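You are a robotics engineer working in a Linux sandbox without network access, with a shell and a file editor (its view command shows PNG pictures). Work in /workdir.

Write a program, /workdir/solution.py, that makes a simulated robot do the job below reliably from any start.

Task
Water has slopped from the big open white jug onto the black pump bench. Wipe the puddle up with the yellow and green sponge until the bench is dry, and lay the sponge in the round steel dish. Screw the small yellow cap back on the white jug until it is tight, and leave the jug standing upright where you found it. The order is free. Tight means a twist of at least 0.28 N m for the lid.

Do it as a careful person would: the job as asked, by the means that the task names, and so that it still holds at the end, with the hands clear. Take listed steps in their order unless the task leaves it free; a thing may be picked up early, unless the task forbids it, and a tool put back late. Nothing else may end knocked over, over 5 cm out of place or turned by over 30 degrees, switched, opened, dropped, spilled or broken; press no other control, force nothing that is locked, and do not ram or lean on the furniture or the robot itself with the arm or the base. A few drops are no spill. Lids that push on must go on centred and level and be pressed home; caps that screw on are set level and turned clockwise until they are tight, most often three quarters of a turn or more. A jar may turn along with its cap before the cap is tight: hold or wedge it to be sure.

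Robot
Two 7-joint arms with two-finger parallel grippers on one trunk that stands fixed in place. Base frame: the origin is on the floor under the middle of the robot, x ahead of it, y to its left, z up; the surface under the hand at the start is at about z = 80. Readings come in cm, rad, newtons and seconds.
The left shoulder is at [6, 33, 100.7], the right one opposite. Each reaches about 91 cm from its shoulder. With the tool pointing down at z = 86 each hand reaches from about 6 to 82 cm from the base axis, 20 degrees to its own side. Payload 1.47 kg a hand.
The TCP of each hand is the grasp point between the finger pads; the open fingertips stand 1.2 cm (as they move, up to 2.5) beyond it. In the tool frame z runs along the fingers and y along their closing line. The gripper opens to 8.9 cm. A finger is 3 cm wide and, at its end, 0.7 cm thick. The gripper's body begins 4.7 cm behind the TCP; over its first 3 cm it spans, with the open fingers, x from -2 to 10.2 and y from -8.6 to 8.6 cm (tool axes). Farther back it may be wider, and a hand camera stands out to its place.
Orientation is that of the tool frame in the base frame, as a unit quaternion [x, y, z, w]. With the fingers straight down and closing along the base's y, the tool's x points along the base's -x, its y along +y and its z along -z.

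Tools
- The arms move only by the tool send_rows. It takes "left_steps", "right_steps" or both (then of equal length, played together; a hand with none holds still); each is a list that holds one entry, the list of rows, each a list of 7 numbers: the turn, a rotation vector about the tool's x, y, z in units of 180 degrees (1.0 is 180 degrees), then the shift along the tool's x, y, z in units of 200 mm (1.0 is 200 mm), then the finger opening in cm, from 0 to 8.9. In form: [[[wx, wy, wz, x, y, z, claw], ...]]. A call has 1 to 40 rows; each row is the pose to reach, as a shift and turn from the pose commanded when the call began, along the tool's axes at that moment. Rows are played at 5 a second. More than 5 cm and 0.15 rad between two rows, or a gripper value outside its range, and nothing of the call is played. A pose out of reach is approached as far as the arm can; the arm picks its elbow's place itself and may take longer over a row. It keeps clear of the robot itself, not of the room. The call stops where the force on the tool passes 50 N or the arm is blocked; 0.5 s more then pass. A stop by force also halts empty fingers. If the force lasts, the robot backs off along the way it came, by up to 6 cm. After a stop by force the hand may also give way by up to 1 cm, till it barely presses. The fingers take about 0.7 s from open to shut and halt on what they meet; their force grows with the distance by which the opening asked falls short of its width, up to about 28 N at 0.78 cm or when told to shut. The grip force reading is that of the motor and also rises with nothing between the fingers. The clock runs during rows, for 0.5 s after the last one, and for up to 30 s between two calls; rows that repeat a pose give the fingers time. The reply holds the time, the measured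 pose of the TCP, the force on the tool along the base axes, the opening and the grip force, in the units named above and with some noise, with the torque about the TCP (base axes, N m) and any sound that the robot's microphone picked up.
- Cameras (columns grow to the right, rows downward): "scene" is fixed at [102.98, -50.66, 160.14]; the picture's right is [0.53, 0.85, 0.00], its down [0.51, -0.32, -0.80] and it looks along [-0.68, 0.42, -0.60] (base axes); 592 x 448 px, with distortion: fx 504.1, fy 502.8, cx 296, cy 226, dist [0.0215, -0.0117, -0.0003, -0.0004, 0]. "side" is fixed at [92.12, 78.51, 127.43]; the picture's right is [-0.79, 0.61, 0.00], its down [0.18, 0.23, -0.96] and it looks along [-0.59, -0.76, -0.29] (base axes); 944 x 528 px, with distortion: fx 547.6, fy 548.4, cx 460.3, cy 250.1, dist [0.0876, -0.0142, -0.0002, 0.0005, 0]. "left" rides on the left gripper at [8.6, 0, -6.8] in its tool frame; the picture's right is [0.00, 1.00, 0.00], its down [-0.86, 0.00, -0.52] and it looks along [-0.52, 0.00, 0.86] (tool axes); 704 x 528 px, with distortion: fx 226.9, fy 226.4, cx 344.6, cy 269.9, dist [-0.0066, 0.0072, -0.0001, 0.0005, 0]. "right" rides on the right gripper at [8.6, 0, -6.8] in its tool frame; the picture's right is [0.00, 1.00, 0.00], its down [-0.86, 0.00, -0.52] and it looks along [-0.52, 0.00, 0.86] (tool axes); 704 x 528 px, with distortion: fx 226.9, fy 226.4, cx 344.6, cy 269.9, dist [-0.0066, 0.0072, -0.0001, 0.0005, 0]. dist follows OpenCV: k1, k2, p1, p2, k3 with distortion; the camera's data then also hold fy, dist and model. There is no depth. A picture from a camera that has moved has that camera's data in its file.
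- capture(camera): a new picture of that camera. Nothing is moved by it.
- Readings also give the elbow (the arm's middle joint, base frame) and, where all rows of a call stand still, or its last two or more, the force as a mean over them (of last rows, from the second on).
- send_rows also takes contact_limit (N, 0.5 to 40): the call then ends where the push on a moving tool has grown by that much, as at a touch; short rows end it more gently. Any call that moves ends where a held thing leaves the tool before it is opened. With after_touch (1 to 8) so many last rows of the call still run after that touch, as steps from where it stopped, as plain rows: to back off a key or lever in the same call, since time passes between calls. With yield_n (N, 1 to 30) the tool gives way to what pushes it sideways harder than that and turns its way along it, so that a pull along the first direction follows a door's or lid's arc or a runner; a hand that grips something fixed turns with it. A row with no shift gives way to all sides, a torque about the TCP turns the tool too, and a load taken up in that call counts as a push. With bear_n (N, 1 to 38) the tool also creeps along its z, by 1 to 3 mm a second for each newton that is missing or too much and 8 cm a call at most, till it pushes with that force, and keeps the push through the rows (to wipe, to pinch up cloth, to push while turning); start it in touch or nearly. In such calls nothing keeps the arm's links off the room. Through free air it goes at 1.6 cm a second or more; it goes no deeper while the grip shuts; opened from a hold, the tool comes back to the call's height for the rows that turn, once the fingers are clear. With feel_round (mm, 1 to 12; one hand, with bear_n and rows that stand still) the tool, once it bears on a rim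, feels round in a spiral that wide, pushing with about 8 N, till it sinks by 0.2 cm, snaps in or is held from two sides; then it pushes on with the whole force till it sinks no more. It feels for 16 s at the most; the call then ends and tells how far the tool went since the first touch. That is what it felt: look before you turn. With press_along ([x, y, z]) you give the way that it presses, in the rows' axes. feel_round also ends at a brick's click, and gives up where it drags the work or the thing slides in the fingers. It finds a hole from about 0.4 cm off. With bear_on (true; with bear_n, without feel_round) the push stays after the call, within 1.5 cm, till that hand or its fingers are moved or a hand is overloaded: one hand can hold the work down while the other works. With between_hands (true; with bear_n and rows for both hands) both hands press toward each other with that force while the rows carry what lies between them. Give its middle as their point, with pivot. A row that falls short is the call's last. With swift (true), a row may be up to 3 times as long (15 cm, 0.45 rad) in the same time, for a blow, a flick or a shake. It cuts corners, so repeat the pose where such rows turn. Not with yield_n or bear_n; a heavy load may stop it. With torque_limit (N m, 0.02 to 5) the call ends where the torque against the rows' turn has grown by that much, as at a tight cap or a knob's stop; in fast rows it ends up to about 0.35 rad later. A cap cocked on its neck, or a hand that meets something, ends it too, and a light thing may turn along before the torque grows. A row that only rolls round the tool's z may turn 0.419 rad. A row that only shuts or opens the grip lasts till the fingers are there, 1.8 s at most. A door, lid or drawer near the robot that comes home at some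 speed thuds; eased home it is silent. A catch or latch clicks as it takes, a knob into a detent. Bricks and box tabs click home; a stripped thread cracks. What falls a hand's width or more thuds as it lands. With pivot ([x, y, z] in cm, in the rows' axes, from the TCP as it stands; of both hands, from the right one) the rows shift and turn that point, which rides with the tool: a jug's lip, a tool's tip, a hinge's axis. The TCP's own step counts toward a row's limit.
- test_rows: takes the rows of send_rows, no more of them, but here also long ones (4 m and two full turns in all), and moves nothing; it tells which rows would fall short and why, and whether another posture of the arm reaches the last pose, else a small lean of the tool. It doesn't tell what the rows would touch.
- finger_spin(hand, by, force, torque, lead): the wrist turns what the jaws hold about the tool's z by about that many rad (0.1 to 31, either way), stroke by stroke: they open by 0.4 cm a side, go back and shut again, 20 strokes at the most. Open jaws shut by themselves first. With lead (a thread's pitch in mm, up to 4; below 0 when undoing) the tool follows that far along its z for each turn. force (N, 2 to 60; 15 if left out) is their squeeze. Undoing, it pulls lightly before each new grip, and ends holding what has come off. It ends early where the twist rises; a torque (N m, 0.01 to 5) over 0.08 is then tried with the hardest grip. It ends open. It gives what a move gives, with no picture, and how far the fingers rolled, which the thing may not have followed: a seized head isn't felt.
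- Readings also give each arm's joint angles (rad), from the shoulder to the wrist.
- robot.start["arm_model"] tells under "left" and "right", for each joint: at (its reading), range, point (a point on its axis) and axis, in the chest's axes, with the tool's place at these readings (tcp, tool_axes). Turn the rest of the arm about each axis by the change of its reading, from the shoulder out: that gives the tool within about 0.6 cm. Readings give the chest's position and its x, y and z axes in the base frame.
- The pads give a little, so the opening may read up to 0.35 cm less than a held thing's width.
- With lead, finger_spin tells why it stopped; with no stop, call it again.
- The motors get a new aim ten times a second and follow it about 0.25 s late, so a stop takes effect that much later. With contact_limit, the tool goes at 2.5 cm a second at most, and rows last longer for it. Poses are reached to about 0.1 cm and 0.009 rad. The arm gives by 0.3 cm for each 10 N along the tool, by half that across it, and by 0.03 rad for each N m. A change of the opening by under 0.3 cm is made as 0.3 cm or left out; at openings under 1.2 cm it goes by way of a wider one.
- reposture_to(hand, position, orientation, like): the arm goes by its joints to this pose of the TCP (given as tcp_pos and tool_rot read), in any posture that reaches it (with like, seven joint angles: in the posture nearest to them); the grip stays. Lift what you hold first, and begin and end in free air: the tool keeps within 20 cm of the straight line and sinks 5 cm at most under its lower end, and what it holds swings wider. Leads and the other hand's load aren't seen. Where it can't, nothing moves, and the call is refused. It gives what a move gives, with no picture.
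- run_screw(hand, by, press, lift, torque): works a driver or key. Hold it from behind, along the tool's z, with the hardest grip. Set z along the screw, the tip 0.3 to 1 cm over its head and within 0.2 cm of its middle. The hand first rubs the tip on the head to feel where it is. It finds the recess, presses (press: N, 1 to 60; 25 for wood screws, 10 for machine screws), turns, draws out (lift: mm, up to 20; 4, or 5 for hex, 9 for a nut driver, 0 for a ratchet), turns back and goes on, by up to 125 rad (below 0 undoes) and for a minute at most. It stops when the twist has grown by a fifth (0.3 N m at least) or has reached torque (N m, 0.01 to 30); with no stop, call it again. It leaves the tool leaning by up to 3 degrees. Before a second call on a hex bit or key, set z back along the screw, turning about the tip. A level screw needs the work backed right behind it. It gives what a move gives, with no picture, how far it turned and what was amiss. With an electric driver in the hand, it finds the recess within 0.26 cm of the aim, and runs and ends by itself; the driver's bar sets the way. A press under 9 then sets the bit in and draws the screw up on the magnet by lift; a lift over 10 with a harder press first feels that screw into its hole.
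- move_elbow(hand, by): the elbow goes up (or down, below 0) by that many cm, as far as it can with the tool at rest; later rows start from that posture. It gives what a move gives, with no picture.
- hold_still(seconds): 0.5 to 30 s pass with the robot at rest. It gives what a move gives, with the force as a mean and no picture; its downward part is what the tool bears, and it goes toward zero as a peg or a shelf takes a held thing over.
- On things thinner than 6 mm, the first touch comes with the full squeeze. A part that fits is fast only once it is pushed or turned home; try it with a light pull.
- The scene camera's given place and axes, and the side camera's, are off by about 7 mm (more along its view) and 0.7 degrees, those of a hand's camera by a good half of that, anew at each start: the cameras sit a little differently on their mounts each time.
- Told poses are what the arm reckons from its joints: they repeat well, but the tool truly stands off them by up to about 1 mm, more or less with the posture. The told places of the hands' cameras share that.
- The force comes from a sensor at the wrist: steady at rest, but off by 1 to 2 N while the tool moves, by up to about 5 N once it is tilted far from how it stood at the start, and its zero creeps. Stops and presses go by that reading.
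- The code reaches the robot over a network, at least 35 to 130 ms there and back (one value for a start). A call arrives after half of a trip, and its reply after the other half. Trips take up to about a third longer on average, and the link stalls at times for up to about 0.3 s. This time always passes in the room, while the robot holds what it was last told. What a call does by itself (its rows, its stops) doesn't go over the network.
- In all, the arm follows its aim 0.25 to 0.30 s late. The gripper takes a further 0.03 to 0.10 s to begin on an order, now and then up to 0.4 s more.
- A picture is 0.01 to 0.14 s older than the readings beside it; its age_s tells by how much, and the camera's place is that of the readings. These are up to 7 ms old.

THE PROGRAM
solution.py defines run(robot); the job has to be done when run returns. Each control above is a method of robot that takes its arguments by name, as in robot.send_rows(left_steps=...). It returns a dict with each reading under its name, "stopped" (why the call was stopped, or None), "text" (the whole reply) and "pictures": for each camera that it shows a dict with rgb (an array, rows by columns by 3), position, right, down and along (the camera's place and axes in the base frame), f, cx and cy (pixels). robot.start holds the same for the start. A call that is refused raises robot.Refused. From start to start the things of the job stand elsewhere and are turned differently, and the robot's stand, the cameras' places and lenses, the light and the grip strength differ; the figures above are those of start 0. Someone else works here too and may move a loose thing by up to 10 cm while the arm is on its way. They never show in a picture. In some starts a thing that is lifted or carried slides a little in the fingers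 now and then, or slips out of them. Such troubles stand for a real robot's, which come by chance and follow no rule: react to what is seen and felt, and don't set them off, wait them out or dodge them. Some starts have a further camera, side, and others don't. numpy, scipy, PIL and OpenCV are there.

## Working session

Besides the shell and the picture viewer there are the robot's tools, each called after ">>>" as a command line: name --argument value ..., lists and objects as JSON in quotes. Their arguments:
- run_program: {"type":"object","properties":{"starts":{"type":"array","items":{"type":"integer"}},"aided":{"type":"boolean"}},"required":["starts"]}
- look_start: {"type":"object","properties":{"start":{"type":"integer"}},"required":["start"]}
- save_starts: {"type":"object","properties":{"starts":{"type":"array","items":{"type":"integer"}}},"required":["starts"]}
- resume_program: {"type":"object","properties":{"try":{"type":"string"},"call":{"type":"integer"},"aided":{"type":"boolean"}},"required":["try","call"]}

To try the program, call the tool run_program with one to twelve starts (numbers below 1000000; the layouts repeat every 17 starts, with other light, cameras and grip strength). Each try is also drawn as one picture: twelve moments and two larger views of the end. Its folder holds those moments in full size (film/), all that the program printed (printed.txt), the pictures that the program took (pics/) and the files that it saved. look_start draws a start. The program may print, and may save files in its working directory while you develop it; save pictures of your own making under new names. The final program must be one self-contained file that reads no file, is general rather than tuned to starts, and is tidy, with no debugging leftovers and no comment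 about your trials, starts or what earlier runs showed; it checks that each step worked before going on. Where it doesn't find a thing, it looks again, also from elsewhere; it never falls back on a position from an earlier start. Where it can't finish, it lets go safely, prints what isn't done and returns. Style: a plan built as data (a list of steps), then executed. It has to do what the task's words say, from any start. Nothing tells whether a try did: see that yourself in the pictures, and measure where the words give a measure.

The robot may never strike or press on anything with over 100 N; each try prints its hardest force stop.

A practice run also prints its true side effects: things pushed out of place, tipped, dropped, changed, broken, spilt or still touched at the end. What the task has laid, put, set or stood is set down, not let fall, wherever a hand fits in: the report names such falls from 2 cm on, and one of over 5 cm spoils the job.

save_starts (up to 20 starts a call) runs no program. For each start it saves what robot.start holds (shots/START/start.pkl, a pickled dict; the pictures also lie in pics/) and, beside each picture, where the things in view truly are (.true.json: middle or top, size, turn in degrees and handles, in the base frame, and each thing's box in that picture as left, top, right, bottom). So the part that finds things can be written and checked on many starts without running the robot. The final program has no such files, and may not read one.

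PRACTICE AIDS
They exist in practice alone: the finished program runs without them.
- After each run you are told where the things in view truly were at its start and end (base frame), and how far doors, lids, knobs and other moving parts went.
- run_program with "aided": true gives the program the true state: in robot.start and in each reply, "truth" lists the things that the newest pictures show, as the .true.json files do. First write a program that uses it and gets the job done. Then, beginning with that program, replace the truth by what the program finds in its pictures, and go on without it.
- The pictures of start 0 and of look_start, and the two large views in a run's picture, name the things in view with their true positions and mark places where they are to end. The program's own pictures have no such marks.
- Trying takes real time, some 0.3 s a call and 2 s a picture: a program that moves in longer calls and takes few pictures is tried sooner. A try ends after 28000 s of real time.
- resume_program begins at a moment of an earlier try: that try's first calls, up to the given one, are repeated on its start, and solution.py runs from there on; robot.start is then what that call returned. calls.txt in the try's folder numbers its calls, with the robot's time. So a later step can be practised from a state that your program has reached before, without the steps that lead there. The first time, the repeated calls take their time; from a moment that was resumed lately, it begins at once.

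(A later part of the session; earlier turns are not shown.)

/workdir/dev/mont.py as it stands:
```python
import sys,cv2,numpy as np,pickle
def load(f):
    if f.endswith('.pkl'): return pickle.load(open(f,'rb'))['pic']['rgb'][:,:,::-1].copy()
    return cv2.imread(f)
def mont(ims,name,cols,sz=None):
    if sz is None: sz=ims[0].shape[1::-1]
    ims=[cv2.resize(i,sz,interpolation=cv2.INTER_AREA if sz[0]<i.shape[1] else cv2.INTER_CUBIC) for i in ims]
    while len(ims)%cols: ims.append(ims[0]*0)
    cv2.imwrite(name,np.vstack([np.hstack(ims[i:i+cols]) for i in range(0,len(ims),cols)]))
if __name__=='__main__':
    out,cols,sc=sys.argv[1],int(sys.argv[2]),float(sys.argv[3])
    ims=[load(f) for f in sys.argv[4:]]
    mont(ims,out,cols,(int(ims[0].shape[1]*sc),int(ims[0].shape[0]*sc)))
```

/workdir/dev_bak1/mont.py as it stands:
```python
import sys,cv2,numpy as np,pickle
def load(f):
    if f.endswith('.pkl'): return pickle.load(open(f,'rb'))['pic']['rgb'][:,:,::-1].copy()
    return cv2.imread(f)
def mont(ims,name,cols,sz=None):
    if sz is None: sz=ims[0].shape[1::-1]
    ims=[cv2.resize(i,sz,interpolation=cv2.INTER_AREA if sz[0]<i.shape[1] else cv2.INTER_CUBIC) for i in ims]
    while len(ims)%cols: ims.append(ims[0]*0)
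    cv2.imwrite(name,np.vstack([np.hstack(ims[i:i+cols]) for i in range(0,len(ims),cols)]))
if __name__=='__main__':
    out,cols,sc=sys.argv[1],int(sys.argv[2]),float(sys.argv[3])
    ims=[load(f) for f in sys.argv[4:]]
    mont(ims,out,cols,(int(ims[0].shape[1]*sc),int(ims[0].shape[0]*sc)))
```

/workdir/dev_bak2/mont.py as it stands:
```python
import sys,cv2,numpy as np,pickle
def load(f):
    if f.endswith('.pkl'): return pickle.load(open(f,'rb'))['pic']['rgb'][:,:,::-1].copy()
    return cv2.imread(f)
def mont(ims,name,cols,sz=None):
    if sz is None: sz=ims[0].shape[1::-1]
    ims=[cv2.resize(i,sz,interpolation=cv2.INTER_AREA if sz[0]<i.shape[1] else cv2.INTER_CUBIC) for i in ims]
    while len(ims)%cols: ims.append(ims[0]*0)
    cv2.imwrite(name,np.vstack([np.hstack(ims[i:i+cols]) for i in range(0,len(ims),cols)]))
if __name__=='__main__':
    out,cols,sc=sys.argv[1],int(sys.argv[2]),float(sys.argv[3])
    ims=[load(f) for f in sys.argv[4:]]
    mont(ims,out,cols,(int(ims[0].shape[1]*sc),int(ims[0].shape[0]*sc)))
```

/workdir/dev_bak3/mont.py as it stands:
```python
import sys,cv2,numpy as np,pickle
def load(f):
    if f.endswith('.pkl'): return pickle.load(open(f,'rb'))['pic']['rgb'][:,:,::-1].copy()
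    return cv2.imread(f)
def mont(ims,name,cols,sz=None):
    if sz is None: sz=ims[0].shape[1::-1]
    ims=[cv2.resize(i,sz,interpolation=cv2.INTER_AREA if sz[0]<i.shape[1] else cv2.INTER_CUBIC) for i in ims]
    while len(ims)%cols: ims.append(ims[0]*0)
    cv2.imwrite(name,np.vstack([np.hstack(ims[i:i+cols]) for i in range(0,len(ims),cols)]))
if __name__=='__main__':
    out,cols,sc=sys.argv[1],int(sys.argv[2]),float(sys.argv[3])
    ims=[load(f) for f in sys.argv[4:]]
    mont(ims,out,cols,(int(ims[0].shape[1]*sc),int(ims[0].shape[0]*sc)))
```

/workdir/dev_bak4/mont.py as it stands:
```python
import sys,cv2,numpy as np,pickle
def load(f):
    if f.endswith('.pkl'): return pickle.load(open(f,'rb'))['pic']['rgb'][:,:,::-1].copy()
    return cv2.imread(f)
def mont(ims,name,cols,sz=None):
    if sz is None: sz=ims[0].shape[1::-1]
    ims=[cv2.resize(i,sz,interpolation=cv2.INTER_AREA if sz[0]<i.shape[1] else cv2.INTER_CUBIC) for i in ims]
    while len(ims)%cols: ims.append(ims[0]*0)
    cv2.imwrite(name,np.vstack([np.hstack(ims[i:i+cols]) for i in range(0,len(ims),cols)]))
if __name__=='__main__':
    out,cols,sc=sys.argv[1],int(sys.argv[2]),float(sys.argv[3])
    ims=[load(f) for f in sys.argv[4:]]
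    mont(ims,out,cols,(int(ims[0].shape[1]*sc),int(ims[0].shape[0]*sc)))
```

>>> run_program --starts '[74,76,81,84,86,88,89,91,93,98,101,103]' --aided true

```text
start 74: the program ran to its end; ended at 199 s after 104 calls; force stops 0; side effects: sponge was laid on the spill, not wiped over it; picture: runs/029_start74/film.png
truly, at the start (base frame, cm): sponge middle [32.1, -17.9, 81.6]; steel parts dish middle [49.0, 28.9, 82.1], turned -40.0 degrees; water jug middle [42.0, -39.3, 93.4], turned 117.0 degrees; test valve lever middle [56.6, -3.5, 84.5], turned to 0.0 degrees (shut 0.0, open 90.0); gauge coupler middle [58.2, -6.0, 82.7], turned -177.0 degrees; dust cap second cam lever middle [54.9, 9.8, 81.8], turned to -0.0 degrees (shut 0.0, open 125.0); gauge coupler first cam lever middle [56.0, -10.9, 81.8], turned to 0.0 degrees (shut 0.0, open 125.0); dust cap middle [57.5, 10.1, 81.8], turned -10.0 degrees; dust cap first cam lever middle [59.9, 8.9, 81.8], turned to -0.0 degrees (shut 0.0, open 125.0); battery plug middle [63.5, 23.8, 89.3], turned 90.0 degrees; gauge coupler second cam lever middle [61.0, -10.7, 81.8], turned to 0.0 degrees (shut 0.0, open 125.0)
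truly, at the end (base frame, cm): sponge middle [32.1, -17.9, 81.6]; steel parts dish middle [49.0, 28.9, 82.1], turned -40.0 degrees; water jug middle [42.0, -39.3, 93.4], turned 117.0 degrees; lid middle [42.0, -39.3, 106.1], turned -96.0 degrees
truly, parts that move: test valve lever turns from 0 (shut) to 90 (open) degrees: 0 at the start, 0 to 0 on the way, 0 at the end; dust cap second cam lever turns from 0 (shut) to 125 (open) degrees: -0 at the start, -0 to -0 on the way, -0 at the end; gauge coupler first cam lever turns from 0 (shut) to 125 (open) degrees: 0 at the start, 0 to 0 on the way, 0 at the end; dust cap first cam lever turns from 0 (shut) to 125 (open) degrees: -0 at the start, -0 to -0 on the way, -0 at the end; gauge coupler second cam lever turns from 0 (shut) to 125 (open) degrees: 0 at the start, 0 to 0 on the way, 0 at the end; pump outlet clamp screw turns from 0 (shut) to 720 (open) degrees: 630 at the start, 630 to 630 on the way, 630 at the end; spare clamp screw turns from 0 (shut) to 720 (open) degrees: 0 at the start, 0 to 0 on the way, 0 at the end; spare clamp screw turns from 0 (shut) to 720 (open) degrees: 0 at the start, 0 to 0 on the way, 0 at the end
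The fingers are empty: the right hand did not reach [ 42.  -38.8 112.2]: the held thing left the tool (emulated).
Trouble while trying to set the cap on the neck: the cap is not on the neck.
Not done []

start 76: the program ran to its end; ended at 659 s after 445 calls; force stops 0; side effects: sponge was laid on the spill, not wiped over it; picture: runs/029_start76/film.png
truly, at the start (base frame, cm): sponge middle [66.4, -3.5, 81.6]; steel parts dish middle [63.9, 45.4, 82.1], turned -20.0 degrees; water jug middle [53.1, -31.8, 93.4], turned -92.0 degrees
truly, at the end (base frame, cm): sponge middle [66.4, -3.5, 81.6]; steel parts dish middle [63.9, 45.4, 82.1], turned -20.0 degrees; water jug middle [53.1, -31.8, 93.4], turned -92.0 degrees
truly, parts that move: gauge coupler first cam lever turns from 0 (shut) to 125 (open) degrees: 0 at the start, 0 to 0 on the way, 0 at the end; gauge coupler second cam lever turns from 0 (shut) to 125 (open) degrees: 0 at the start, 0 to 0 on the way, 0 at the end; test valve lever turns from 0 (shut) to 90 (open) degrees: 0 at the start, 0 to 0 on the way, 0 at the end; spare clamp screw turns from 0 (shut) to 720 (open) degrees: 0 at the start, 0 to 0 on the way, 0 at the end; pump outlet clamp screw turns from 0 (shut) to 720 (open) degrees: 630 at the start, 630 to 630 on the way, 630 at the end; dust cap second cam lever turns from 0 (shut) to 125 (open) degrees: -0 at the start, -0 to -0 on the way, -0 at the end; dust cap first cam lever turns from 0 (shut) to 125 (open) degrees: -0 at the start, -0 to -0 on the way, -0 at the end; gauge needle turns from 0 (shut) to 270 (open) degrees: 0 at the start, 0 to 0 on the way, 0 at the end
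The fingers are empty: the right hand did not reach [ 53.3 -31.6 112. ]: the held thing left the tool (emulated).
Trouble while trying to set the cap on the neck: the cap is not on the neck.
Trouble while trying to pick up the cap: the cap is nowhere to be seen.
Trouble while trying to pick up the cap: the cap is nowhere to be seen.
Trouble while trying to pick up the cap: the cap is nowhere to be seen.
Trouble while trying to pick up the cap: the cap is nowhere to be seen.
Trouble while trying to pick up the cap: the cap is nowhere to be seen.
Trouble while trying to pick up the cap: the cap is nowhere to be seen.
Trouble while trying to pick up the cap: the cap is nowhere to be seen.
Trouble while trying to pick up the cap: the cap is nowhere to be seen.
Trouble while trying to pick up the cap: the cap is nowhere to be seen.
Trouble while trying to pick up the cap: the cap is nowhere to be seen.
Trouble while trying to pick up the cap: the cap is nowhere to be seen.
Trouble while trying to pick up the cap: the cap is nowhere to be seen.
Trouble while trying to pick up the cap: the cap is nowhere to be seen.
Trouble while trying to pick up the cap: the cap is nowhere to be seen.
Trouble while trying to pick up the cap: the cap is nowhere to be seen.
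Not done ['set the cap on the neck', 'screw the cap tight on the jug']

start 81: the program ran to its end; ended at 201 s after 105 calls; force stops 0; side effects: sponge was laid on the spill, not wiped over it; picture: runs/029_start81/film.png
truly, at the start (base frame, cm): sponge middle [42.6, -7.2, 81.6]; steel parts dish middle [48.0, 26.1, 82.1], turned 61.0 degrees; water jug middle [44.7, -35.2, 93.4], turned -154.0 degrees
truly, at the end (base frame, cm): sponge middle [42.6, -7.2, 81.6]; steel parts dish middle [48.0, 26.1, 82.1], turned 61.0 degrees; water jug middle [44.7, -35.2, 93.4], turned -154.0 degrees; lid middle [44.7, -35.2, 106.1], turned -47.0 degrees
truly, parts that move: pump outlet clamp screw turns from 0 (shut) to 720 (open) degrees: 630 at the start, 630 to 630 on the way, 630 at the end; gauge coupler first cam lever turns from 0 (shut) to 125 (open) degrees: 0 at the start, 0 to 0 on the way, 0 at the end; gauge coupler second cam lever turns from 0 (shut) to 125 (open) degrees: 0 at the start, 0 to 0 on the way, 0 at the end; test valve lever turns from 0 (shut) to 90 (open) degrees: 0 at the start, 0 to 0 on the way, 0 at the end; dust cap second cam lever turns from 0 (shut) to 125 (open) degrees: -0 at the start, -0 to -0 on the way, -0 at the end; dust cap first cam lever turns from 0 (shut) to 125 (open) degrees: -0 at the start, -0 to -0 on the way, -0 at the end; gauge needle turns from 0 (shut) to 270 (open) degrees: 0 at the start, 0 to 0 on the way, 0 at the end; spare clamp screw turns from 0 (shut) to 720 (open) degrees: 0 at the start, 0 to 0 on the way, 0 at the end
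The fingers are empty: the right hand did not reach [ 44.7 -35.  112. ]: the held thing left the tool (emulated).
Trouble while trying to set the cap on the neck: the cap is not on the neck.
Not done []

start 84: the program ran to its end; ended at 123 s after 81 calls; force stops 0; side effects: sponge was laid on the spill, not wiped over it; picture: runs/029_start84/film.png
truly, at the start (base frame, cm): sponge middle [37.2, -14.1, 81.6]; steel parts dish middle [48.8, 21.5, 82.1], turned 117.0 degrees; water jug middle [41.6, -38.8, 93.4], turned 101.0 degrees; test valve lever middle [61.6, -3.5, 84.5], turned to 0.0 degrees (shut 0.0, open 90.0); dust cap second cam lever middle [59.9, 9.8, 81.8], turned to -0.0 degrees (shut 0.0, open 125.0); gauge coupler middle [63.2, -6.0, 82.7], turned -177.0 degrees
truly, at the end (base frame, cm): sponge middle [37.2, -14.1, 81.6]; steel parts dish middle [48.8, 21.5, 82.1], turned 117.0 degrees; water jug middle [41.6, -38.8, 93.4], turned 101.0 degrees; lid middle [41.9, -38.6, 107.2], turned 101.0 degrees
truly, parts that move: test valve lever turns from 0 (shut) to 90 (open) degrees: 0 at the start, 0 to 0 on the way, 0 at the end; dust cap second cam lever turns from 0 (shut) to 125 (open) degrees: -0 at the start, -0 to -0 on the way, -0 at the end; gauge coupler first cam lever turns from 0 (shut) to 125 (open) degrees: 0 at the start, 0 to 0 on the way, 0 at the end; pump outlet clamp screw turns from 0 (shut) to 720 (open) degrees: 630 at the start, 630 to 630 on the way, 630 at the end; gauge coupler second cam lever turns from 0 (shut) to 125 (open) degrees: 0 at the start, 0 to 0 on the way, 0 at the end; spare clamp screw turns from 0 (shut) to 720 (open) degrees: 0 at the start, 0 to 0 on the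 way, 0 at the end; spare clamp screw turns from 0 (shut) to 720 (open) degrees: 0 at the start, 0 to 0 on the way, 0 at the end; dust cap first cam lever turns from 0 (shut) to 125 (open) degrees: -0 at the start, -0 to -0 on the way, -0 at the end
The fingers are empty: the right hand did not reach [ 41.6 -38.3 112.2]: the held thing left the tool (emulated).
Trouble while trying to screw the cap tight on the jug: the fingers are not on the cap.
Trouble while trying to screw the cap tight on the jug: the fingers are not on the cap.
Trouble while trying to screw the cap tight on the jug: the fingers are not on the cap.
Trouble while trying to screw the cap tight on the jug: the fingers are not on the cap.
Trouble while trying to screw the cap tight on the jug: the fingers are not on the cap.
Trouble while trying to screw the cap tight on the jug: the fingers are not on the cap.
Trouble while trying to screw the cap tight on the jug: the fingers are not on the cap.
Trouble while trying to screw the cap tight on the jug: the fingers are not on the cap.
Not done ['screw the cap tight on the jug']

start 86: the program ran to its end; ended at 386 s after 193 calls; force stops 0; side effects: sponge was laid on the spill, not wiped over it; picture: runs/029_start86/film.png
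truly, at the start (base frame, cm): sponge middle [42.3, -4.6, 81.6]; steel parts dish middle [54.4, 29.1, 82.1], turned 110.0 degrees; water jug middle [47.0, -31.3, 93.4], turned -166.0 degrees
truly, at the end (base frame, cm): sponge middle [42.0, -4.5, 81.6]; steel parts dish middle [54.4, 29.1, 82.1], turned 110.0 degrees; water jug middle [47.0, -31.3, 93.4], turned -166.0 degrees
truly, parts that move: gauge coupler first cam lever turns from 0 (shut) to 125 (open) degrees: 0 at the start, 0 to 0 on the way, 0 at the end; pump outlet clamp screw turns from 0 (shut) to 720 (open) degrees: 630 at the start, 630 to 630 on the way, 630 at the end; gauge coupler second cam lever turns from 0 (shut) to 125 (open) degrees: 0 at the start, 0 to 0 on the way, 0 at the end; test valve lever turns from 0 (shut) to 90 (open) degrees: 0 at the start, 0 to 0 on the way, 0 at the end; spare clamp screw turns from 0 (shut) to 720 (open) degrees: 0 at the start, 0 to 0 on the way, 0 at the end; dust cap second cam lever turns from 0 (shut) to 125 (open) degrees: -0 at the start, -0 to -0 on the way, -0 at the end; dust cap first cam lever turns from 0 (shut) to 125 (open) degrees: -0 at the start, -0 to -0 on the way, -0 at the end; gauge needle turns from 0 (shut) to 270 (open) degrees: 0 at the start, 0 to 0 on the way, 0 at the end
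The fingers are empty: the right hand did not reach [ 47.  -31.1 112. ]: the held thing left the tool (emulated).
Trouble while trying to set the cap on the neck: the cap is not on the neck.
Trouble while trying to pick up the cap: the cap is not to be seen where it was.
Trouble while trying to pick up the cap: the cap is not to be seen where it was.
Trouble while trying to pick up the cap: the cap is not to be seen where it was.
Trouble while trying to pick up the cap: the cap is not to be seen where it was.
Trouble while trying to pick up the cap: the cap is not to be seen where it was.
Trouble while trying to pick up the cap: the cap is not to be seen where it was.
Trouble while trying to pick up the cap: the cap is not to be seen where it was.
Trouble while trying to pick up the cap: the cap is not to be seen where it was.
Trouble while trying to pick up the cap: the cap is not to be seen where it was.
Trouble while trying to pick up the cap: the cap is not to be seen where it was.
Trouble while trying to pick up the cap: the cap is not to be seen where it was.
Trouble while trying to pick up the cap: the cap is not to be seen where it was.
Trouble while trying to pick up the cap: the cap is not to be seen where it was.
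Trouble while trying to pick up the cap: the cap is not to be seen where it was.
Trouble while trying to pick up the cap: the cap is not to be seen where it was.
Not done ['set the cap on the neck', 'screw the cap tight on the jug']

start 88: the program ran to its end; ended at 213 s after 109 calls; force stops 0; side effects: sponge was laid on the spill, not wiped over it; picture: runs/029_start88/film.png
truly, at the start (base frame, cm): sponge middle [53.1, -15.5, 81.6]; steel parts dish middle [54.8, 43.7, 82.1], turned -81.0 degrees; water jug middle [51.3, -43.4, 93.4], turned -40.0 degrees
truly, at the end (base frame, cm): sponge middle [53.1, -15.5, 81.6]; steel parts dish middle [54.8, 43.7, 82.1], turned -81.0 degrees; water jug middle [51.3, -43.4, 93.4], turned -39.0 degrees; lid middle [51.3, -43.4, 106.1], turned 107.0 degrees
truly, parts that move: gauge coupler first cam lever turns from 0 (shut) to 125 (open) degrees: 0 at the start, 0 to 0 on the way, 0 at the end; gauge coupler second cam lever turns from 0 (shut) to 125 (open) degrees: 0 at the start, 0 to 0 on the way, 0 at the end; pump outlet clamp screw turns from 0 (shut) to 720 (open) degrees: 630 at the start, 630 to 630 on the way, 630 at the end; test valve lever turns from 0 (shut) to 90 (open) degrees: 0 at the start, 0 to 0 on the way, 0 at the end; spare clamp screw turns from 0 (shut) to 720 (open) degrees: 0 at the start, 0 to 0 on the way, 0 at the end; dust cap second cam lever turns from 0 (shut) to 125 (open) degrees: -0 at the start, -0 to -0 on the way, -0 at the end; dust cap first cam lever turns from 0 (shut) to 125 (open) degrees: -0 at the start, -0 to -0 on the way, -0 at the end; gauge needle turns from 0 (shut) to 270 (open) degrees: 0 at the start, 0 to 0 on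 the way, 0 at the end
The fingers are empty: the right hand did not reach [ 51.4 -43.1 112. ]: the held thing left the tool (emulated).
Trouble while trying to set the cap on the neck: the cap is not on the neck.
Trouble while trying to pick up the cap: the hand met something on the way down to the cap.
Not done []

start 89: the program ran to its end; ended at 177 s after 100 calls; force stops 0; side effects: sponge was laid on the spill, not wiped over it; picture: runs/029_start89/film.png
truly, at the start (base frame, cm): sponge middle [53.3, -14.2, 81.6]; steel parts dish middle [55.4, 41.7, 82.1], turned 131.0 degrees; water jug middle [51.7, -30.0, 93.4], turned -10.0 degrees
truly, at the end (base frame, cm): sponge middle [53.3, -14.2, 81.6]; steel parts dish middle [55.4, 41.7, 82.1], turned 131.0 degrees; water jug middle [51.7, -29.4, 93.4], turned -16.0 degrees; lid middle [51.7, -29.4, 106.1], turned -175.0 degrees
truly, parts that move: gauge coupler first cam lever turns from 0 (shut) to 125 (open) degrees: 0 at the start, 0 to 0 on the way, 0 at the end; test valve lever turns from 0 (shut) to 90 (open) degrees: 0 at the start, 0 to 0 on the way, 0 at the end; gauge coupler second cam lever turns from 0 (shut) to 125 (open) degrees: 0 at the start, 0 to 0 on the way, 0 at the end; spare clamp screw turns from 0 (shut) to 720 (open) degrees: 0 at the start, 0 to 0 on the way, 0 at the end; pump outlet clamp screw turns from 0 (shut) to 720 (open) degrees: 630 at the start, 630 to 630 on the way, 630 at the end; dust cap second cam lever turns from 0 (shut) to 125 (open) degrees: -0 at the start, -0 to -0 on the way, -0 at the end; dust cap first cam lever turns from 0 (shut) to 125 (open) degrees: -0 at the start, -0 to -0 on the way, -0 at the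 end
The fingers are empty: the right hand did not reach [ 51.7 -29.5 112.2]: the held thing left the tool (emulated).
Trouble while trying to screw the cap tight on the jug: the cap jammed askew, so it was turned back.
Not done []

start 91: the program ran to its end; ended at 189 s after 100 calls; force stops 0; side effects: sponge was laid on the spill, not wiped over it; picture: runs/029_start91/film.png
truly, at the start (base frame, cm): sponge middle [32.1, -17.9, 81.6]; steel parts dish middle [49.0, 28.9, 82.1], turned -40.0 degrees; water jug middle [42.0, -39.3, 93.4], turned 117.0 degrees; test valve lever middle [56.6, -3.5, 84.5], turned to 0.0 degrees (shut 0.0, open 90.0); battery plug middle [63.5, 23.8, 89.3], turned 90.0 degrees; dust cap second cam lever middle [54.9, 9.8, 81.8], turned to -0.0 degrees (shut 0.0, open 125.0); dust cap middle [57.5, 10.1, 81.8], turned -10.0 degrees; dust cap first cam lever middle [59.9, 8.9, 81.8], turned to -0.0 degrees (shut 0.0, open 125.0); battery lead middle [69.4, 34.3, 98.7]; gauge coupler middle [58.2, -6.0, 82.7], turned -177.0 degrees
truly, at the end (base frame, cm): sponge middle [32.0, -17.8, 81.6]; steel parts dish middle [49.0, 28.9, 82.1], turned -40.0 degrees; water jug middle [42.0, -39.3, 93.4], turned 117.0 degrees; lid middle [42.0, -39.3, 106.1], turned 140.0 degrees
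truly, parts that move: test valve lever turns from 0 (shut) to 90 (open) degrees: 0 at the start, 0 to 0 on the way, 0 at the end; dust cap second cam lever turns from 0 (shut) to 125 (open) degrees: -0 at the start, -0 to -0 on the way, -0 at the end; dust cap first cam lever turns from 0 (shut) to 125 (open) degrees: -0 at the start, -0 to -0 on the way, -0 at the end; pump outlet clamp screw turns from 0 (shut) to 720 (open) degrees: 630 at the start, 630 to 630 on the way, 630 at the end; gauge coupler first cam lever turns from 0 (shut) to 125 (open) degrees: 0 at the start, 0 to 0 on the way, 0 at the end; gauge coupler second cam lever turns from 0 (shut) to 125 (open) degrees: 0 at the start, 0 to 0 on the way, 0 at the end; spare clamp screw turns from 0 (shut) to 720 (open) degrees: 0 at the start, 0 to 0 on the way, 0 at the end; gauge needle turns from 0 (shut) to 270 (open) degrees: 0 at the start, 0 to 0 on the way, 0 at the end
The fingers are empty: the right hand did not reach [ 42.  -38.9 112.2]: the held thing left the tool (emulated).
Trouble while trying to set the cap on the neck: the cap is not on the neck.
Not done []

start 93: the program ran to its end; ended at 196 s after 104 calls; force stops 0; side effects: sponge was laid on the spill, not wiped over it; picture: runs/029_start93/film.png
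truly, at the start (base frame, cm): sponge middle [66.4, -3.5, 81.6]; steel parts dish middle [63.9, 45.4, 82.1], turned -20.0 degrees; water jug middle [53.1, -31.8, 93.4], turned -92.0 degrees
truly, at the end (base frame, cm): sponge middle [66.4, -3.5, 81.6]; steel parts dish middle [63.9, 45.4, 82.1], turned -20.0 degrees; water jug middle [53.2, -31.8, 93.4], turned -93.0 degrees; lid middle [53.2, -31.8, 106.1], turned -51.0 degrees
truly, parts that move: gauge coupler first cam lever turns from 0 (shut) to 125 (open) degrees: 0 at the start, 0 to 0 on the way, 0 at the end; gauge coupler second cam lever turns from 0 (shut) to 125 (open) degrees: 0 at the start, 0 to 0 on the way, 0 at the end; test valve lever turns from 0 (shut) to 90 (open) degrees: 0 at the start, 0 to 0 on the way, 0 at the end; pump outlet clamp screw turns from 0 (shut) to 720 (open) degrees: 630 at the start, 630 to 630 on the way, 630 at the end; spare clamp screw turns from 0 (shut) to 720 (open) degrees: 0 at the start, 0 to 0 on the way, 0 at the end; dust cap second cam lever turns from 0 (shut) to 125 (open) degrees: -0 at the start, -0 to -0 on the way, -0 at the end; dust cap first cam lever turns from 0 (shut) to 125 (open) degrees: -0 at the start, -0 to -0 on the way, -0 at the end; gauge needle turns from 0 (shut) to 270 (open) degrees: 0 at the start, 0 to 0 on the way, 0 at the end
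The fingers are empty: the right hand did not reach [ 53.1 -31.8 111.8]: the held thing left the tool (emulated).
Trouble while trying to set the cap on the neck: the cap is not on the neck.
Not done []

start 98: the program ran to its end; ended at 156 s after 85 calls; force stops 0; side effects: sponge was laid on the spill, not wiped over it; picture: runs/029_start98/film.png
truly, at the start (base frame, cm): sponge middle [42.6, -7.2, 81.6]; steel parts dish middle [48.0, 26.1, 82.1], turned 61.0 degrees; water jug middle [44.7, -35.2, 93.4], turned -154.0 degrees
truly, at the end (base frame, cm): sponge middle [42.6, -7.2, 81.6]; steel parts dish middle [48.0, 26.1, 82.1], turned 61.0 degrees; water jug middle [44.7, -35.2, 93.4], turned -154.0 degrees; lid middle [44.7, -35.2, 106.1], turned 113.0 degrees
truly, parts that move: gauge needle turns from 0 (shut) to 270 (open) degrees: 0 at the start, 0 to 0 on the way, 0 at the end; pump outlet clamp screw turns from 0 (shut) to 720 (open) degrees: 630 at the start, 630 to 630 on the way, 630 at the end; gauge coupler first cam lever turns from 0 (shut) to 125 (open) degrees: 0 at the start, 0 to 0 on the way, 0 at the end; gauge coupler second cam lever turns from 0 (shut) to 125 (open) degrees: 0 at the start, 0 to 0 on the way, 0 at the end; test valve lever turns from 0 (shut) to 90 (open) degrees: 0 at the start, 0 to 0 on the way, 0 at the end; spare clamp screw turns from 0 (shut) to 720 (open) degrees: 0 at the start, 0 to 0 on the way, 0 at the end; dust cap second cam lever turns from 0 (shut) to 125 (open) degrees: -0 at the start, -0 to -0 on the way, -0 at the end; spare clamp screw turns from 0 (shut) to 720 (open) degrees: 0 at the start, 0 to 0 on the way, 0 at the end
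The fingers are empty: the right hand did not reach [ 44.7 -35.  112. ]: the held thing left the tool (emulated).
Trouble while trying to set the cap on the neck: the cap is not on the neck.
Trouble while trying to pick up the cap: the cap is not to be seen where it was.
Not done []

start 101: the program ran to its end; ended at 147 s after 90 calls; force stops 0; side effects: sponge was laid on the spill, not wiped over it; picture: runs/029_start101/film.png
truly, at the start (base frame, cm): sponge middle [37.2, -14.1, 81.6]; steel parts dish middle [48.8, 21.5, 82.1], turned 117.0 degrees; water jug middle [41.6, -38.8, 93.4], turned 101.0 degrees; test valve lever middle [61.6, -3.5, 84.5], turned to 0.0 degrees (shut 0.0, open 90.0); dust cap second cam lever middle [59.9, 9.8, 81.8], turned to -0.0 degrees (shut 0.0, open 125.0); dust cap middle [62.5, 10.1, 81.8], turned -10.0 degrees
truly, at the end (base frame, cm): sponge middle [37.2, -14.1, 81.6]; steel parts dish middle [48.8, 21.5, 82.1], turned 117.0 degrees; water jug middle [41.5, -38.8, 93.4], turned 102.0 degrees; lid middle [40.9, -39.0, 107.2], turned 94.0 degrees
truly, parts that move: test valve lever turns from 0 (shut) to 90 (open) degrees: 0 at the start, 0 to 0 on the way, 0 at the end; dust cap second cam lever turns from 0 (shut) to 125 (open) degrees: -0 at the start, -0 to -0 on the way, -0 at the end; gauge coupler first cam lever turns from 0 (shut) to 125 (open) degrees: 0 at the start, 0 to 0 on the way, 0 at the end; pump outlet clamp screw turns from 0 (shut) to 720 (open) degrees: 630 at the start, 630 to 630 on the way, 630 at the end; gauge coupler second cam lever turns from 0 (shut) to 125 (open) degrees: 0 at the start, 0 to 0 on the way, 0 at the end; spare clamp screw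 turns from 0 (shut) to 720 (open) degrees: 0 at the start, 0 to 0 on the way, 0 at the end; spare clamp screw turns from 0 (shut) to 720 (open) degrees: 0 at the start, 0 to 0 on the way, 0 at the end
The fingers are empty: the right hand did not reach [ 41.6 -38.6 112. ]: the held thing left the tool (emulated).
Trouble while trying to screw the cap tight on the jug: the fingers are not on the cap.
Trouble while trying to screw the cap tight on the jug: the fingers are not on the cap.
Trouble while trying to screw the cap tight on the jug: the fingers are not on the cap.
Trouble while trying to screw the cap tight on the jug: the fingers are not on the cap.
Trouble while trying to screw the cap tight on the jug: the fingers are not on the cap.
Trouble while trying to screw the cap tight on the jug: the fingers are not on the cap.
Trouble while trying to screw the cap tight on the jug: the fingers are not on the cap.
Trouble while trying to screw the cap tight on the jug: the fingers are not on the cap.
Not done ['screw the cap tight on the jug']

start 103: the program ran to its end; ended at 203 s after 105 calls; force stops 0; side effects: sponge was laid on the spill, not wiped over it; picture: runs/029_start103/film.png
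truly, at the start (base frame, cm): sponge middle [42.3, -4.6, 81.6]; steel parts dish middle [54.4, 29.1, 82.1], turned 110.0 degrees; water jug middle [47.0, -31.3, 93.4], turned -166.0 degrees
truly, at the end (base frame, cm): sponge middle [42.3, -4.6, 81.6]; steel parts dish middle [54.4, 29.1, 82.1], turned 110.0 degrees; water jug middle [47.0, -31.2, 93.4], turned -167.0 degrees; lid middle [47.0, -31.2, 106.1], turned -15.0 degrees
truly, parts that move: gauge coupler first cam lever turns from 0 (shut) to 125 (open) degrees: 0 at the start, 0 to 0 on the way, 0 at the end; pump outlet clamp screw turns from 0 (shut) to 720 (open) degrees: 630 at the start, 630 to 630 on the way, 630 at the end; gauge coupler second cam lever turns from 0 (shut) to 125 (open) degrees: 0 at the start, 0 to 0 on the way, 0 at the end; test valve lever turns from 0 (shut) to 90 (open) degrees: 0 at the start, 0 to 0 on the way, 0 at the end; dust cap second cam lever turns from 0 (shut) to 125 (open) degrees: -0 at the start, -0 to -0 on the way, -0 at the end; dust cap first cam lever turns from 0 (shut) to 125 (open) degrees: -0 at the start, -0 to -0 on the way, -0 at the end; gauge needle turns from 0 (shut) to 270 (open) degrees: 0 at the start, 0 to 0 on the way, 0 at the end; spare clamp screw turns from 0 (shut) to 720 (open) degrees: 0 at the start, 0 to 0 on the way, 0 at the end
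The fingers are empty: the right hand did not reach [ 47. -31. 112.]: the held thing left the tool (emulated).
Trouble while trying to set the cap on the neck: the cap is not on the neck.
Not done []
```

```bash
cd /workdir && for s in 74 76 81 84 86 88 89 91 93 98 101 103; do echo "--- $s"; grep -A9 DROPPED runs/029_start$s/log.txt | grep -E "DROPPED|lid|^cap|on neck" | cut -c1-170 | head -5; done; echo; sed -n '/DROPPED/,$p' runs/029_start84/log.txt | head -30 | cut -c1-170;  sed -n '/DROPPED/,$p' runs/029_start101/log.txt | head -30 | cut -c1-170; sed -n '/DROPPED/,$p' runs/029_start89/log.txt | head -50 | cut -c1-170
```

```text
--- 74
DROPPED row 9.0 13.0 [ 41.91 -38.81 112.18]
  [24] pic right [42.09, -39.21, 114.06] ('lid', [53.5, -33.7, 81.1], 26.0, 180)
--- 76
DROPPED row 11.0 16.0 [ 53.42 -31.66 112.17]
--- 81
DROPPED row 8.0 13.0 [ 44.65 -34.95 112.03]
  [24] pic right [44.8, -35.16, 114.07] ('lid', [54.2, -29.0, 81.1], 37.0, 180)
--- 84
DROPPED row 11.0 13.0 [ 41.56 -38.41 112.18]
  [22] pic right [41.73, -38.68, 114.03] ('lid', [41.9, -38.6, 107.2], 100.0, 17)
cap [ 42.248 -38.851] 2.533 0.736
cap [ 42.248 -38.851] 2.533 0.736
cap [ 42.223 -38.877] 2.533 0.694
--- 86
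DROPPED row 9.0 13.0 [ 46.86 -31.06 112.06]
  [24] pic right [47.05, -31.32, 114.05] ('sponge', [42.0, -4.5, 81.6], None, None) ('lid', [50.3, -4.9, 82.4], -143.0, 90)
--- 88
DROPPED row 7.0 13.0 [ 51.41 -43.04 113.81]
--- 89
DROPPED row 12.0 14.0 [ 51.72 -29.43 112.16]
  [24] pic right [51.82, -29.86, 114.13] ('lid', [52.0, -29.8, 107.3], 88.0, 17)
cap [ 52.16  -29.894] 2.366 0.514
cap [ 51.835 -29.923] 2.264 0.292
  [38] pic right [51.78, -29.87, 114.04] ('lid', [52.0, -29.8, 107.3], 87.0, 17)
--- 91
DROPPED row 7.0 13.0 [ 41.88 -38.99 113.73]
  [21] pic right [42.01, -39.4, 114.09] ('sponge', [32.0, -17.8, 81.6], None, None) ('lid', [37.6, -25.9, 81.1], -162.0, 180)
--- 93
DROPPED row 11.0 15.0 [ 53.03 -31.79 111.83]
--- 98
DROPPED row 7.0 13.0 [ 44.68 -34.92 113.86]
  [25] pic left [38.03, 14.02, 124.05] ('lid', [51.9, 16.6, 81.1], 15.0, 0)
--- 101
DROPPED row 10.0 13.0 [ 41.5  -38.57 112.06]
  [24] pic right [41.6, -38.82, 114.07] ('lid', [40.7, -39.4, 107.1], 101.0, 39)
cap [ 41.159 -39.638] 2.487 0.694
cap [ 41.159 -39.638] 2.487 0.694
cap [ 41.148 -39.644] 2.487 0.681
--- 103
DROPPED row 7.0 13.0 [ 47.01 -30.92 113.75]

DROPPED row 11.0 13.0 [ 41.56 -38.41 112.18]
The fingers are empty: the right hand did not reach [ 41.6 -38.3 112.2]: the held thing left the tool (emulated).
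  [22] pic right [41.73, -38.68, 114.03] ('lid', [41.9, -38.6, 107.2], 100.0, 17)
cap [ 42.248 -38.851] 2.533 0.736
cap [ 42.248 -38.851] 2.533 0.736
== screw the cap tight on the jug 43.9
  [24] pic right [41.62, -38.76, 114.02]
cap [ 42.223 -38.877] 2.533 0.694
cap [ 42.223 -38.877] 2.533 0.694
on neck [ 42.223 -38.877] [ 0.565 -0.187]
  [26] pic right [42.21, -38.8, 114.05]
cap [ 42.197 -38.849] 2.53 0.792
cap [ 42.197 -38.849] 2.53 0.792
on neck [ 42.197 -38.849] [-0.026  0.028]
Trouble while trying to screw the cap tight on the jug: the fingers are not on the cap.
== screw the cap tight on the jug 54.4
  [33] pic right [42.19, -38.85, 113.97] ('lid', [41.9, -38.6, 107.2], 101.0, 17)
cap [ 42.208 -38.839] 2.543 0.764
cap [ 42.208 -38.839] 2.543 0.764
on neck [ 42.208 -38.839] [-0.015  0.038]
Trouble while trying to screw the cap tight on the jug: the fingers are not on the cap.
== screw the cap tight on the jug 64.2
  [40] pic right [42.23, -38.83, 113.97]
cap [ 42.219 -38.836] 2.544 0.806
cap [ 42.219 -38.836] 2.544 0.806
on neck [ 42.219 -38.836] [-0.004  0.041]
Trouble while trying to screw the cap tight on the jug: the fingers are not on the cap.
== screw the cap tight on the jug 73.5
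  [47] pic right [42.2, -38.86, 114.0]
cap [ 42.218 -38.853] 2.539 0.736
DROPPED row 10.0 13.0 [ 41.5  -38.57 112.06]
The fingers are empty: the right hand did not reach [ 41.6 -38.6 112. ]: the held thing left the tool (emulated).
  [24] pic right [41.6, -38.82, 114.07] ('lid', [40.7, -39.4, 107.1], 101.0, 39)
cap [ 41.159 -39.638] 2.487 0.694
cap [ 41.159 -39.638] 2.487 0.694
== screw the cap tight on the jug 44.7
  [26] pic right [41.6, -38.81, 114.07]
cap [ 41.148 -39.644] 2.487 0.681
cap [ 41.148 -39.644] 2.487 0.681
on neck [ 41.148 -39.644] [-0.427 -0.851]
  [28] pic right [41.1, -39.61, 113.94]
cap [ 41.168 -39.589] 2.505 0.653
cap [ 41.168 -39.589] 2.505 0.653
on neck [ 41.168 -39.589] [0.02  0.055]
Trouble while trying to screw the cap tight on the jug: the fingers are not on the cap.
== screw the cap tight on the jug 60.6
  [36] pic right [41.16, -39.66, 114.01] ('water ', [41.5, -38.7, 93.4], 102.0, 0) ('lid', [40.8, -39.2, 107.2], 98.0, 34)
cap [ 41.229 -39.43 ] 2.528 0.667
cap [ 41.229 -39.43 ] 2.528 0.667
on neck [ 41.229 -39.43 ] [0.081 0.214]
Trouble while trying to screw the cap tight on the jug: the fingers are not on the cap.
== screw the cap tight on the jug 77.6
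  [44] pic right [41.11, -39.7, 114.09] ('lid', [40.9, -39.1, 107.2], 96.0, 31)
cap [ 41.277 -39.36 ] 2.538 0.653
cap [ 41.277 -39.36 ] 2.538 0.653
on neck [ 41.277 -39.36 ] [0.128 0.284]
Trouble while trying to screw the cap tight on the jug: the fingers are not on the cap.
== screw the cap tight on the jug 90.8
  [52] pic right [41.21, -39.6, 114.11] ('lid', [41.0, -39.0, 107.2], 94.0, 26)
cap [ 41.395 -39.268] 2.54 0.653
DROPPED row 12.0 14.0 [ 51.72 -29.43 112.16]
The fingers are empty: the right hand did not reach [ 51.7 -29.5 112.2]: the held thing left the tool (emulated).
  [24] pic right [51.82, -29.86, 114.13] ('lid', [52.0, -29.8, 107.3], 88.0, 17)
cap [ 52.16  -29.894] 2.366 0.514
  [31] pic right [51.74, -29.89, 114.03]
cap [ 51.835 -29.923] 2.264 0.292
  [38] pic right [51.78, -29.87, 114.04] ('lid', [52.0, -29.8, 107.3], 87.0, 17)
cap [ 52.166 -29.891] 2.36 0.514
  [45] pic right [51.73, -29.84, 114.04] ('lid', [51.9, -29.8, 107.3], 88.0, 16)
cap [ 52.393 -29.92 ] 2.511 0.806
== screw the cap tight on the jug 85.1
  [47] pic right [51.73, -29.86, 114.02]
cap [ 52.31  -29.933] 2.446 0.569
  [54] pic right [51.75, -29.9, 114.02] ('lid', [51.9, -29.9, 107.1], 87.0, 12)
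cap [ 52.27  -30.013] 2.528 0.819
cap [ 52.27  -30.013] 2.528 0.819
on neck [ 52.27  -30.013] [ 0.523 -0.13 ]
  [56] pic right [52.28, -30.07, 114.03]
cap [ 52.245 -29.983] 2.537 0.847
cap [ 52.245 -29.983] 2.537 0.847
on neck [ 52.245 -29.983] [-0.025  0.03 ]
twist 0.3 0.26 [ 52.19 -30.12 107.44] [-7.6 -3.4 11.8]
twist 0.37 0.24 [ 52.17 -30.04 107.39] [-5.9 -2.  10.5]
twist 0.44 0.22 [ 52.14 -29.99 107.35] [-8.8 -2.3 11.8]
twist 0.51 0.22 [ 52.12 -29.9  107.32] [-7.3  0.1 11.5]
twist 0.58 0.18 [ 52.09 -29.85 107.23] [-6.8  0.7 10.6]
twist 0.65 0.07 [ 52.09 -29.79 107.11] [-7.9  1.9 11.1]
twist 0.95 0.1 [ 52.01 -29.89 106.92] [-11.   -0.5  12.4]
twist 1.02 0.11 [ 51.99 -29.88 106.92] [-11.6  -1.4  11.8]
Trouble while trying to screw the cap tight on the jug: the cap jammed askew, so it was turned back.
== screw the cap tight on the jug 124.7
  [73] pic right [52.33, -30.01, 114.07] ('water ', [51.7, -29.4, 93.4], -16.0, 0) ('lid', [51.7, -29.5, 106.3], 102.0, 0)
cap [ 51.754 -29.382] 2.393 0.972
cap [ 51.754 -29.382] 2.393 0.972
on neck [ 51.754 -29.382] [-0.516  0.632]
  [75] pic right [51.71, -29.39, 114.03]
cap [ 51.755 -29.398] 2.393 0.917
cap [ 51.755 -29.398] 2.393 0.917
on neck [ 51.755 -29.398] [ 0.001 -0.017]
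twist 0.3 0.04 [ 51.73 -29.35 107.84] [-3.3  0.  12.6]
twist 0.6 0.03 [ 51.73 -29.34 107.83] [-1.8  0.  12.6]
twist 0.9 0.04 [ 51.74 -29.35 107.81] [-2.5 -0.2 12.7]
twist 1.2 0.04 [ 51.74 -29.37 107.8 ] [-1.2 -0.3 12.4]
twist 1.5 0.01 [ 51.74 -29.37 107.78] [-1.1 -0.4 12.8]
twist 1.8 0.07 [ 51.73 -29.38 107.76] [-1.2 -0.7 12.7]
twist 2.1 0.05 [ 51.74 -29.37 107.71] [-3.8 -1.8 12.6]
twist 2.4 0.04 [ 51.72 -29.37 107.69] [-2.7 -1.2 12.6]
twist 2.7 0.07 [ 51.73 -29.37 107.67] [-5.5 -0.8 11.2]
twist 3.0 0.06 [ 51.72 -29.4  107.66] [-5.2 -0.8 12.4]
twist 3.3 0.01 [ 51.72 -29.39 107.64] [-6.1 -0.5 12. ]
```

```bash
cd /workdir && for s in 76 84 86 101; do ls runs/029_start$s/pics | grep png | head -16 | tr '\n' ' '; echo; done; grep -h "lid" runs/029_start76/log.txt runs/029_start86/log.txt | cut -c1-200 | head
```

```text
000_left.png 000_right.png 000_scene.png 000_side.png 004_right.png 006_right.png 009_right.png 011_right.png 014_right.png 016_right.png 031_right.png 033_scene.png 035_left.png 039_right.png 041_scene.png 043_left.png 
000_left.png 000_right.png 000_scene.png 000_side.png 004_right.png 006_right.png 009_right.png 012_right.png 014_right.png 028_right.png 030_right.png 033_right.png 041_right.png 050_right.png 059_right.png 067_right.png 
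000_left.png 000_right.png 000_scene.png 000_side.png 004_right.png 006_right.png 009_right.png 011_right.png 014_right.png 016_right.png 030_right.png 033_scene.png 035_left.png 039_right.png 043_right.png 047_scene.png 
000_left.png 000_right.png 000_scene.png 000_side.png 004_right.png 006_right.png 009_right.png 011_right.png 014_right.png 016_right.png 030_right.png 033_right.png 035_right.png 046_right.png 056_right.png 066_right.png 
  [7] pic right [57.24, -24.14, 116.26] ('lid', [67.0, -14.0, 81.1], 90.0, 0)
  [3] pic right [44.03, -38.65, 116.3] ('sponge', [42.3, -4.6, 81.6], None, None) ('steel ', [54.4, 29.1, 82.1], 110.0, 0) ('water ', [47.0, -31.3, 93.4], -166.0, 0) ('lid', [57.0, -14.0, 81.1], 90.0,
  [24] pic right [47.05, -31.32, 114.05] ('sponge', [42.0, -4.5, 81.6], None, None) ('lid', [50.3, -4.9, 82.4], -143.0, 90)
```

```bash
cd /workdir && R=runs/029_start; python dev/mont.py /tmp/v4.png 3 0.9 ${R}76/pics/031_right.png ${R}76/pics/033_scene.png ${R}76/film/11_*.png ${R}84/pics/028_right.png ${R}101/pics/030_right.png ${R}86/pics/043_right.png; ls ${R}76/film
```

```text
00_0s.png
01_68s.png
02_127s.png
03_222s.png
04_324s.png
05_384s.png
06_446s.png
07_506s.png
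08_556s.png
09_597s.png
10_628s.png
11_659s.png
```

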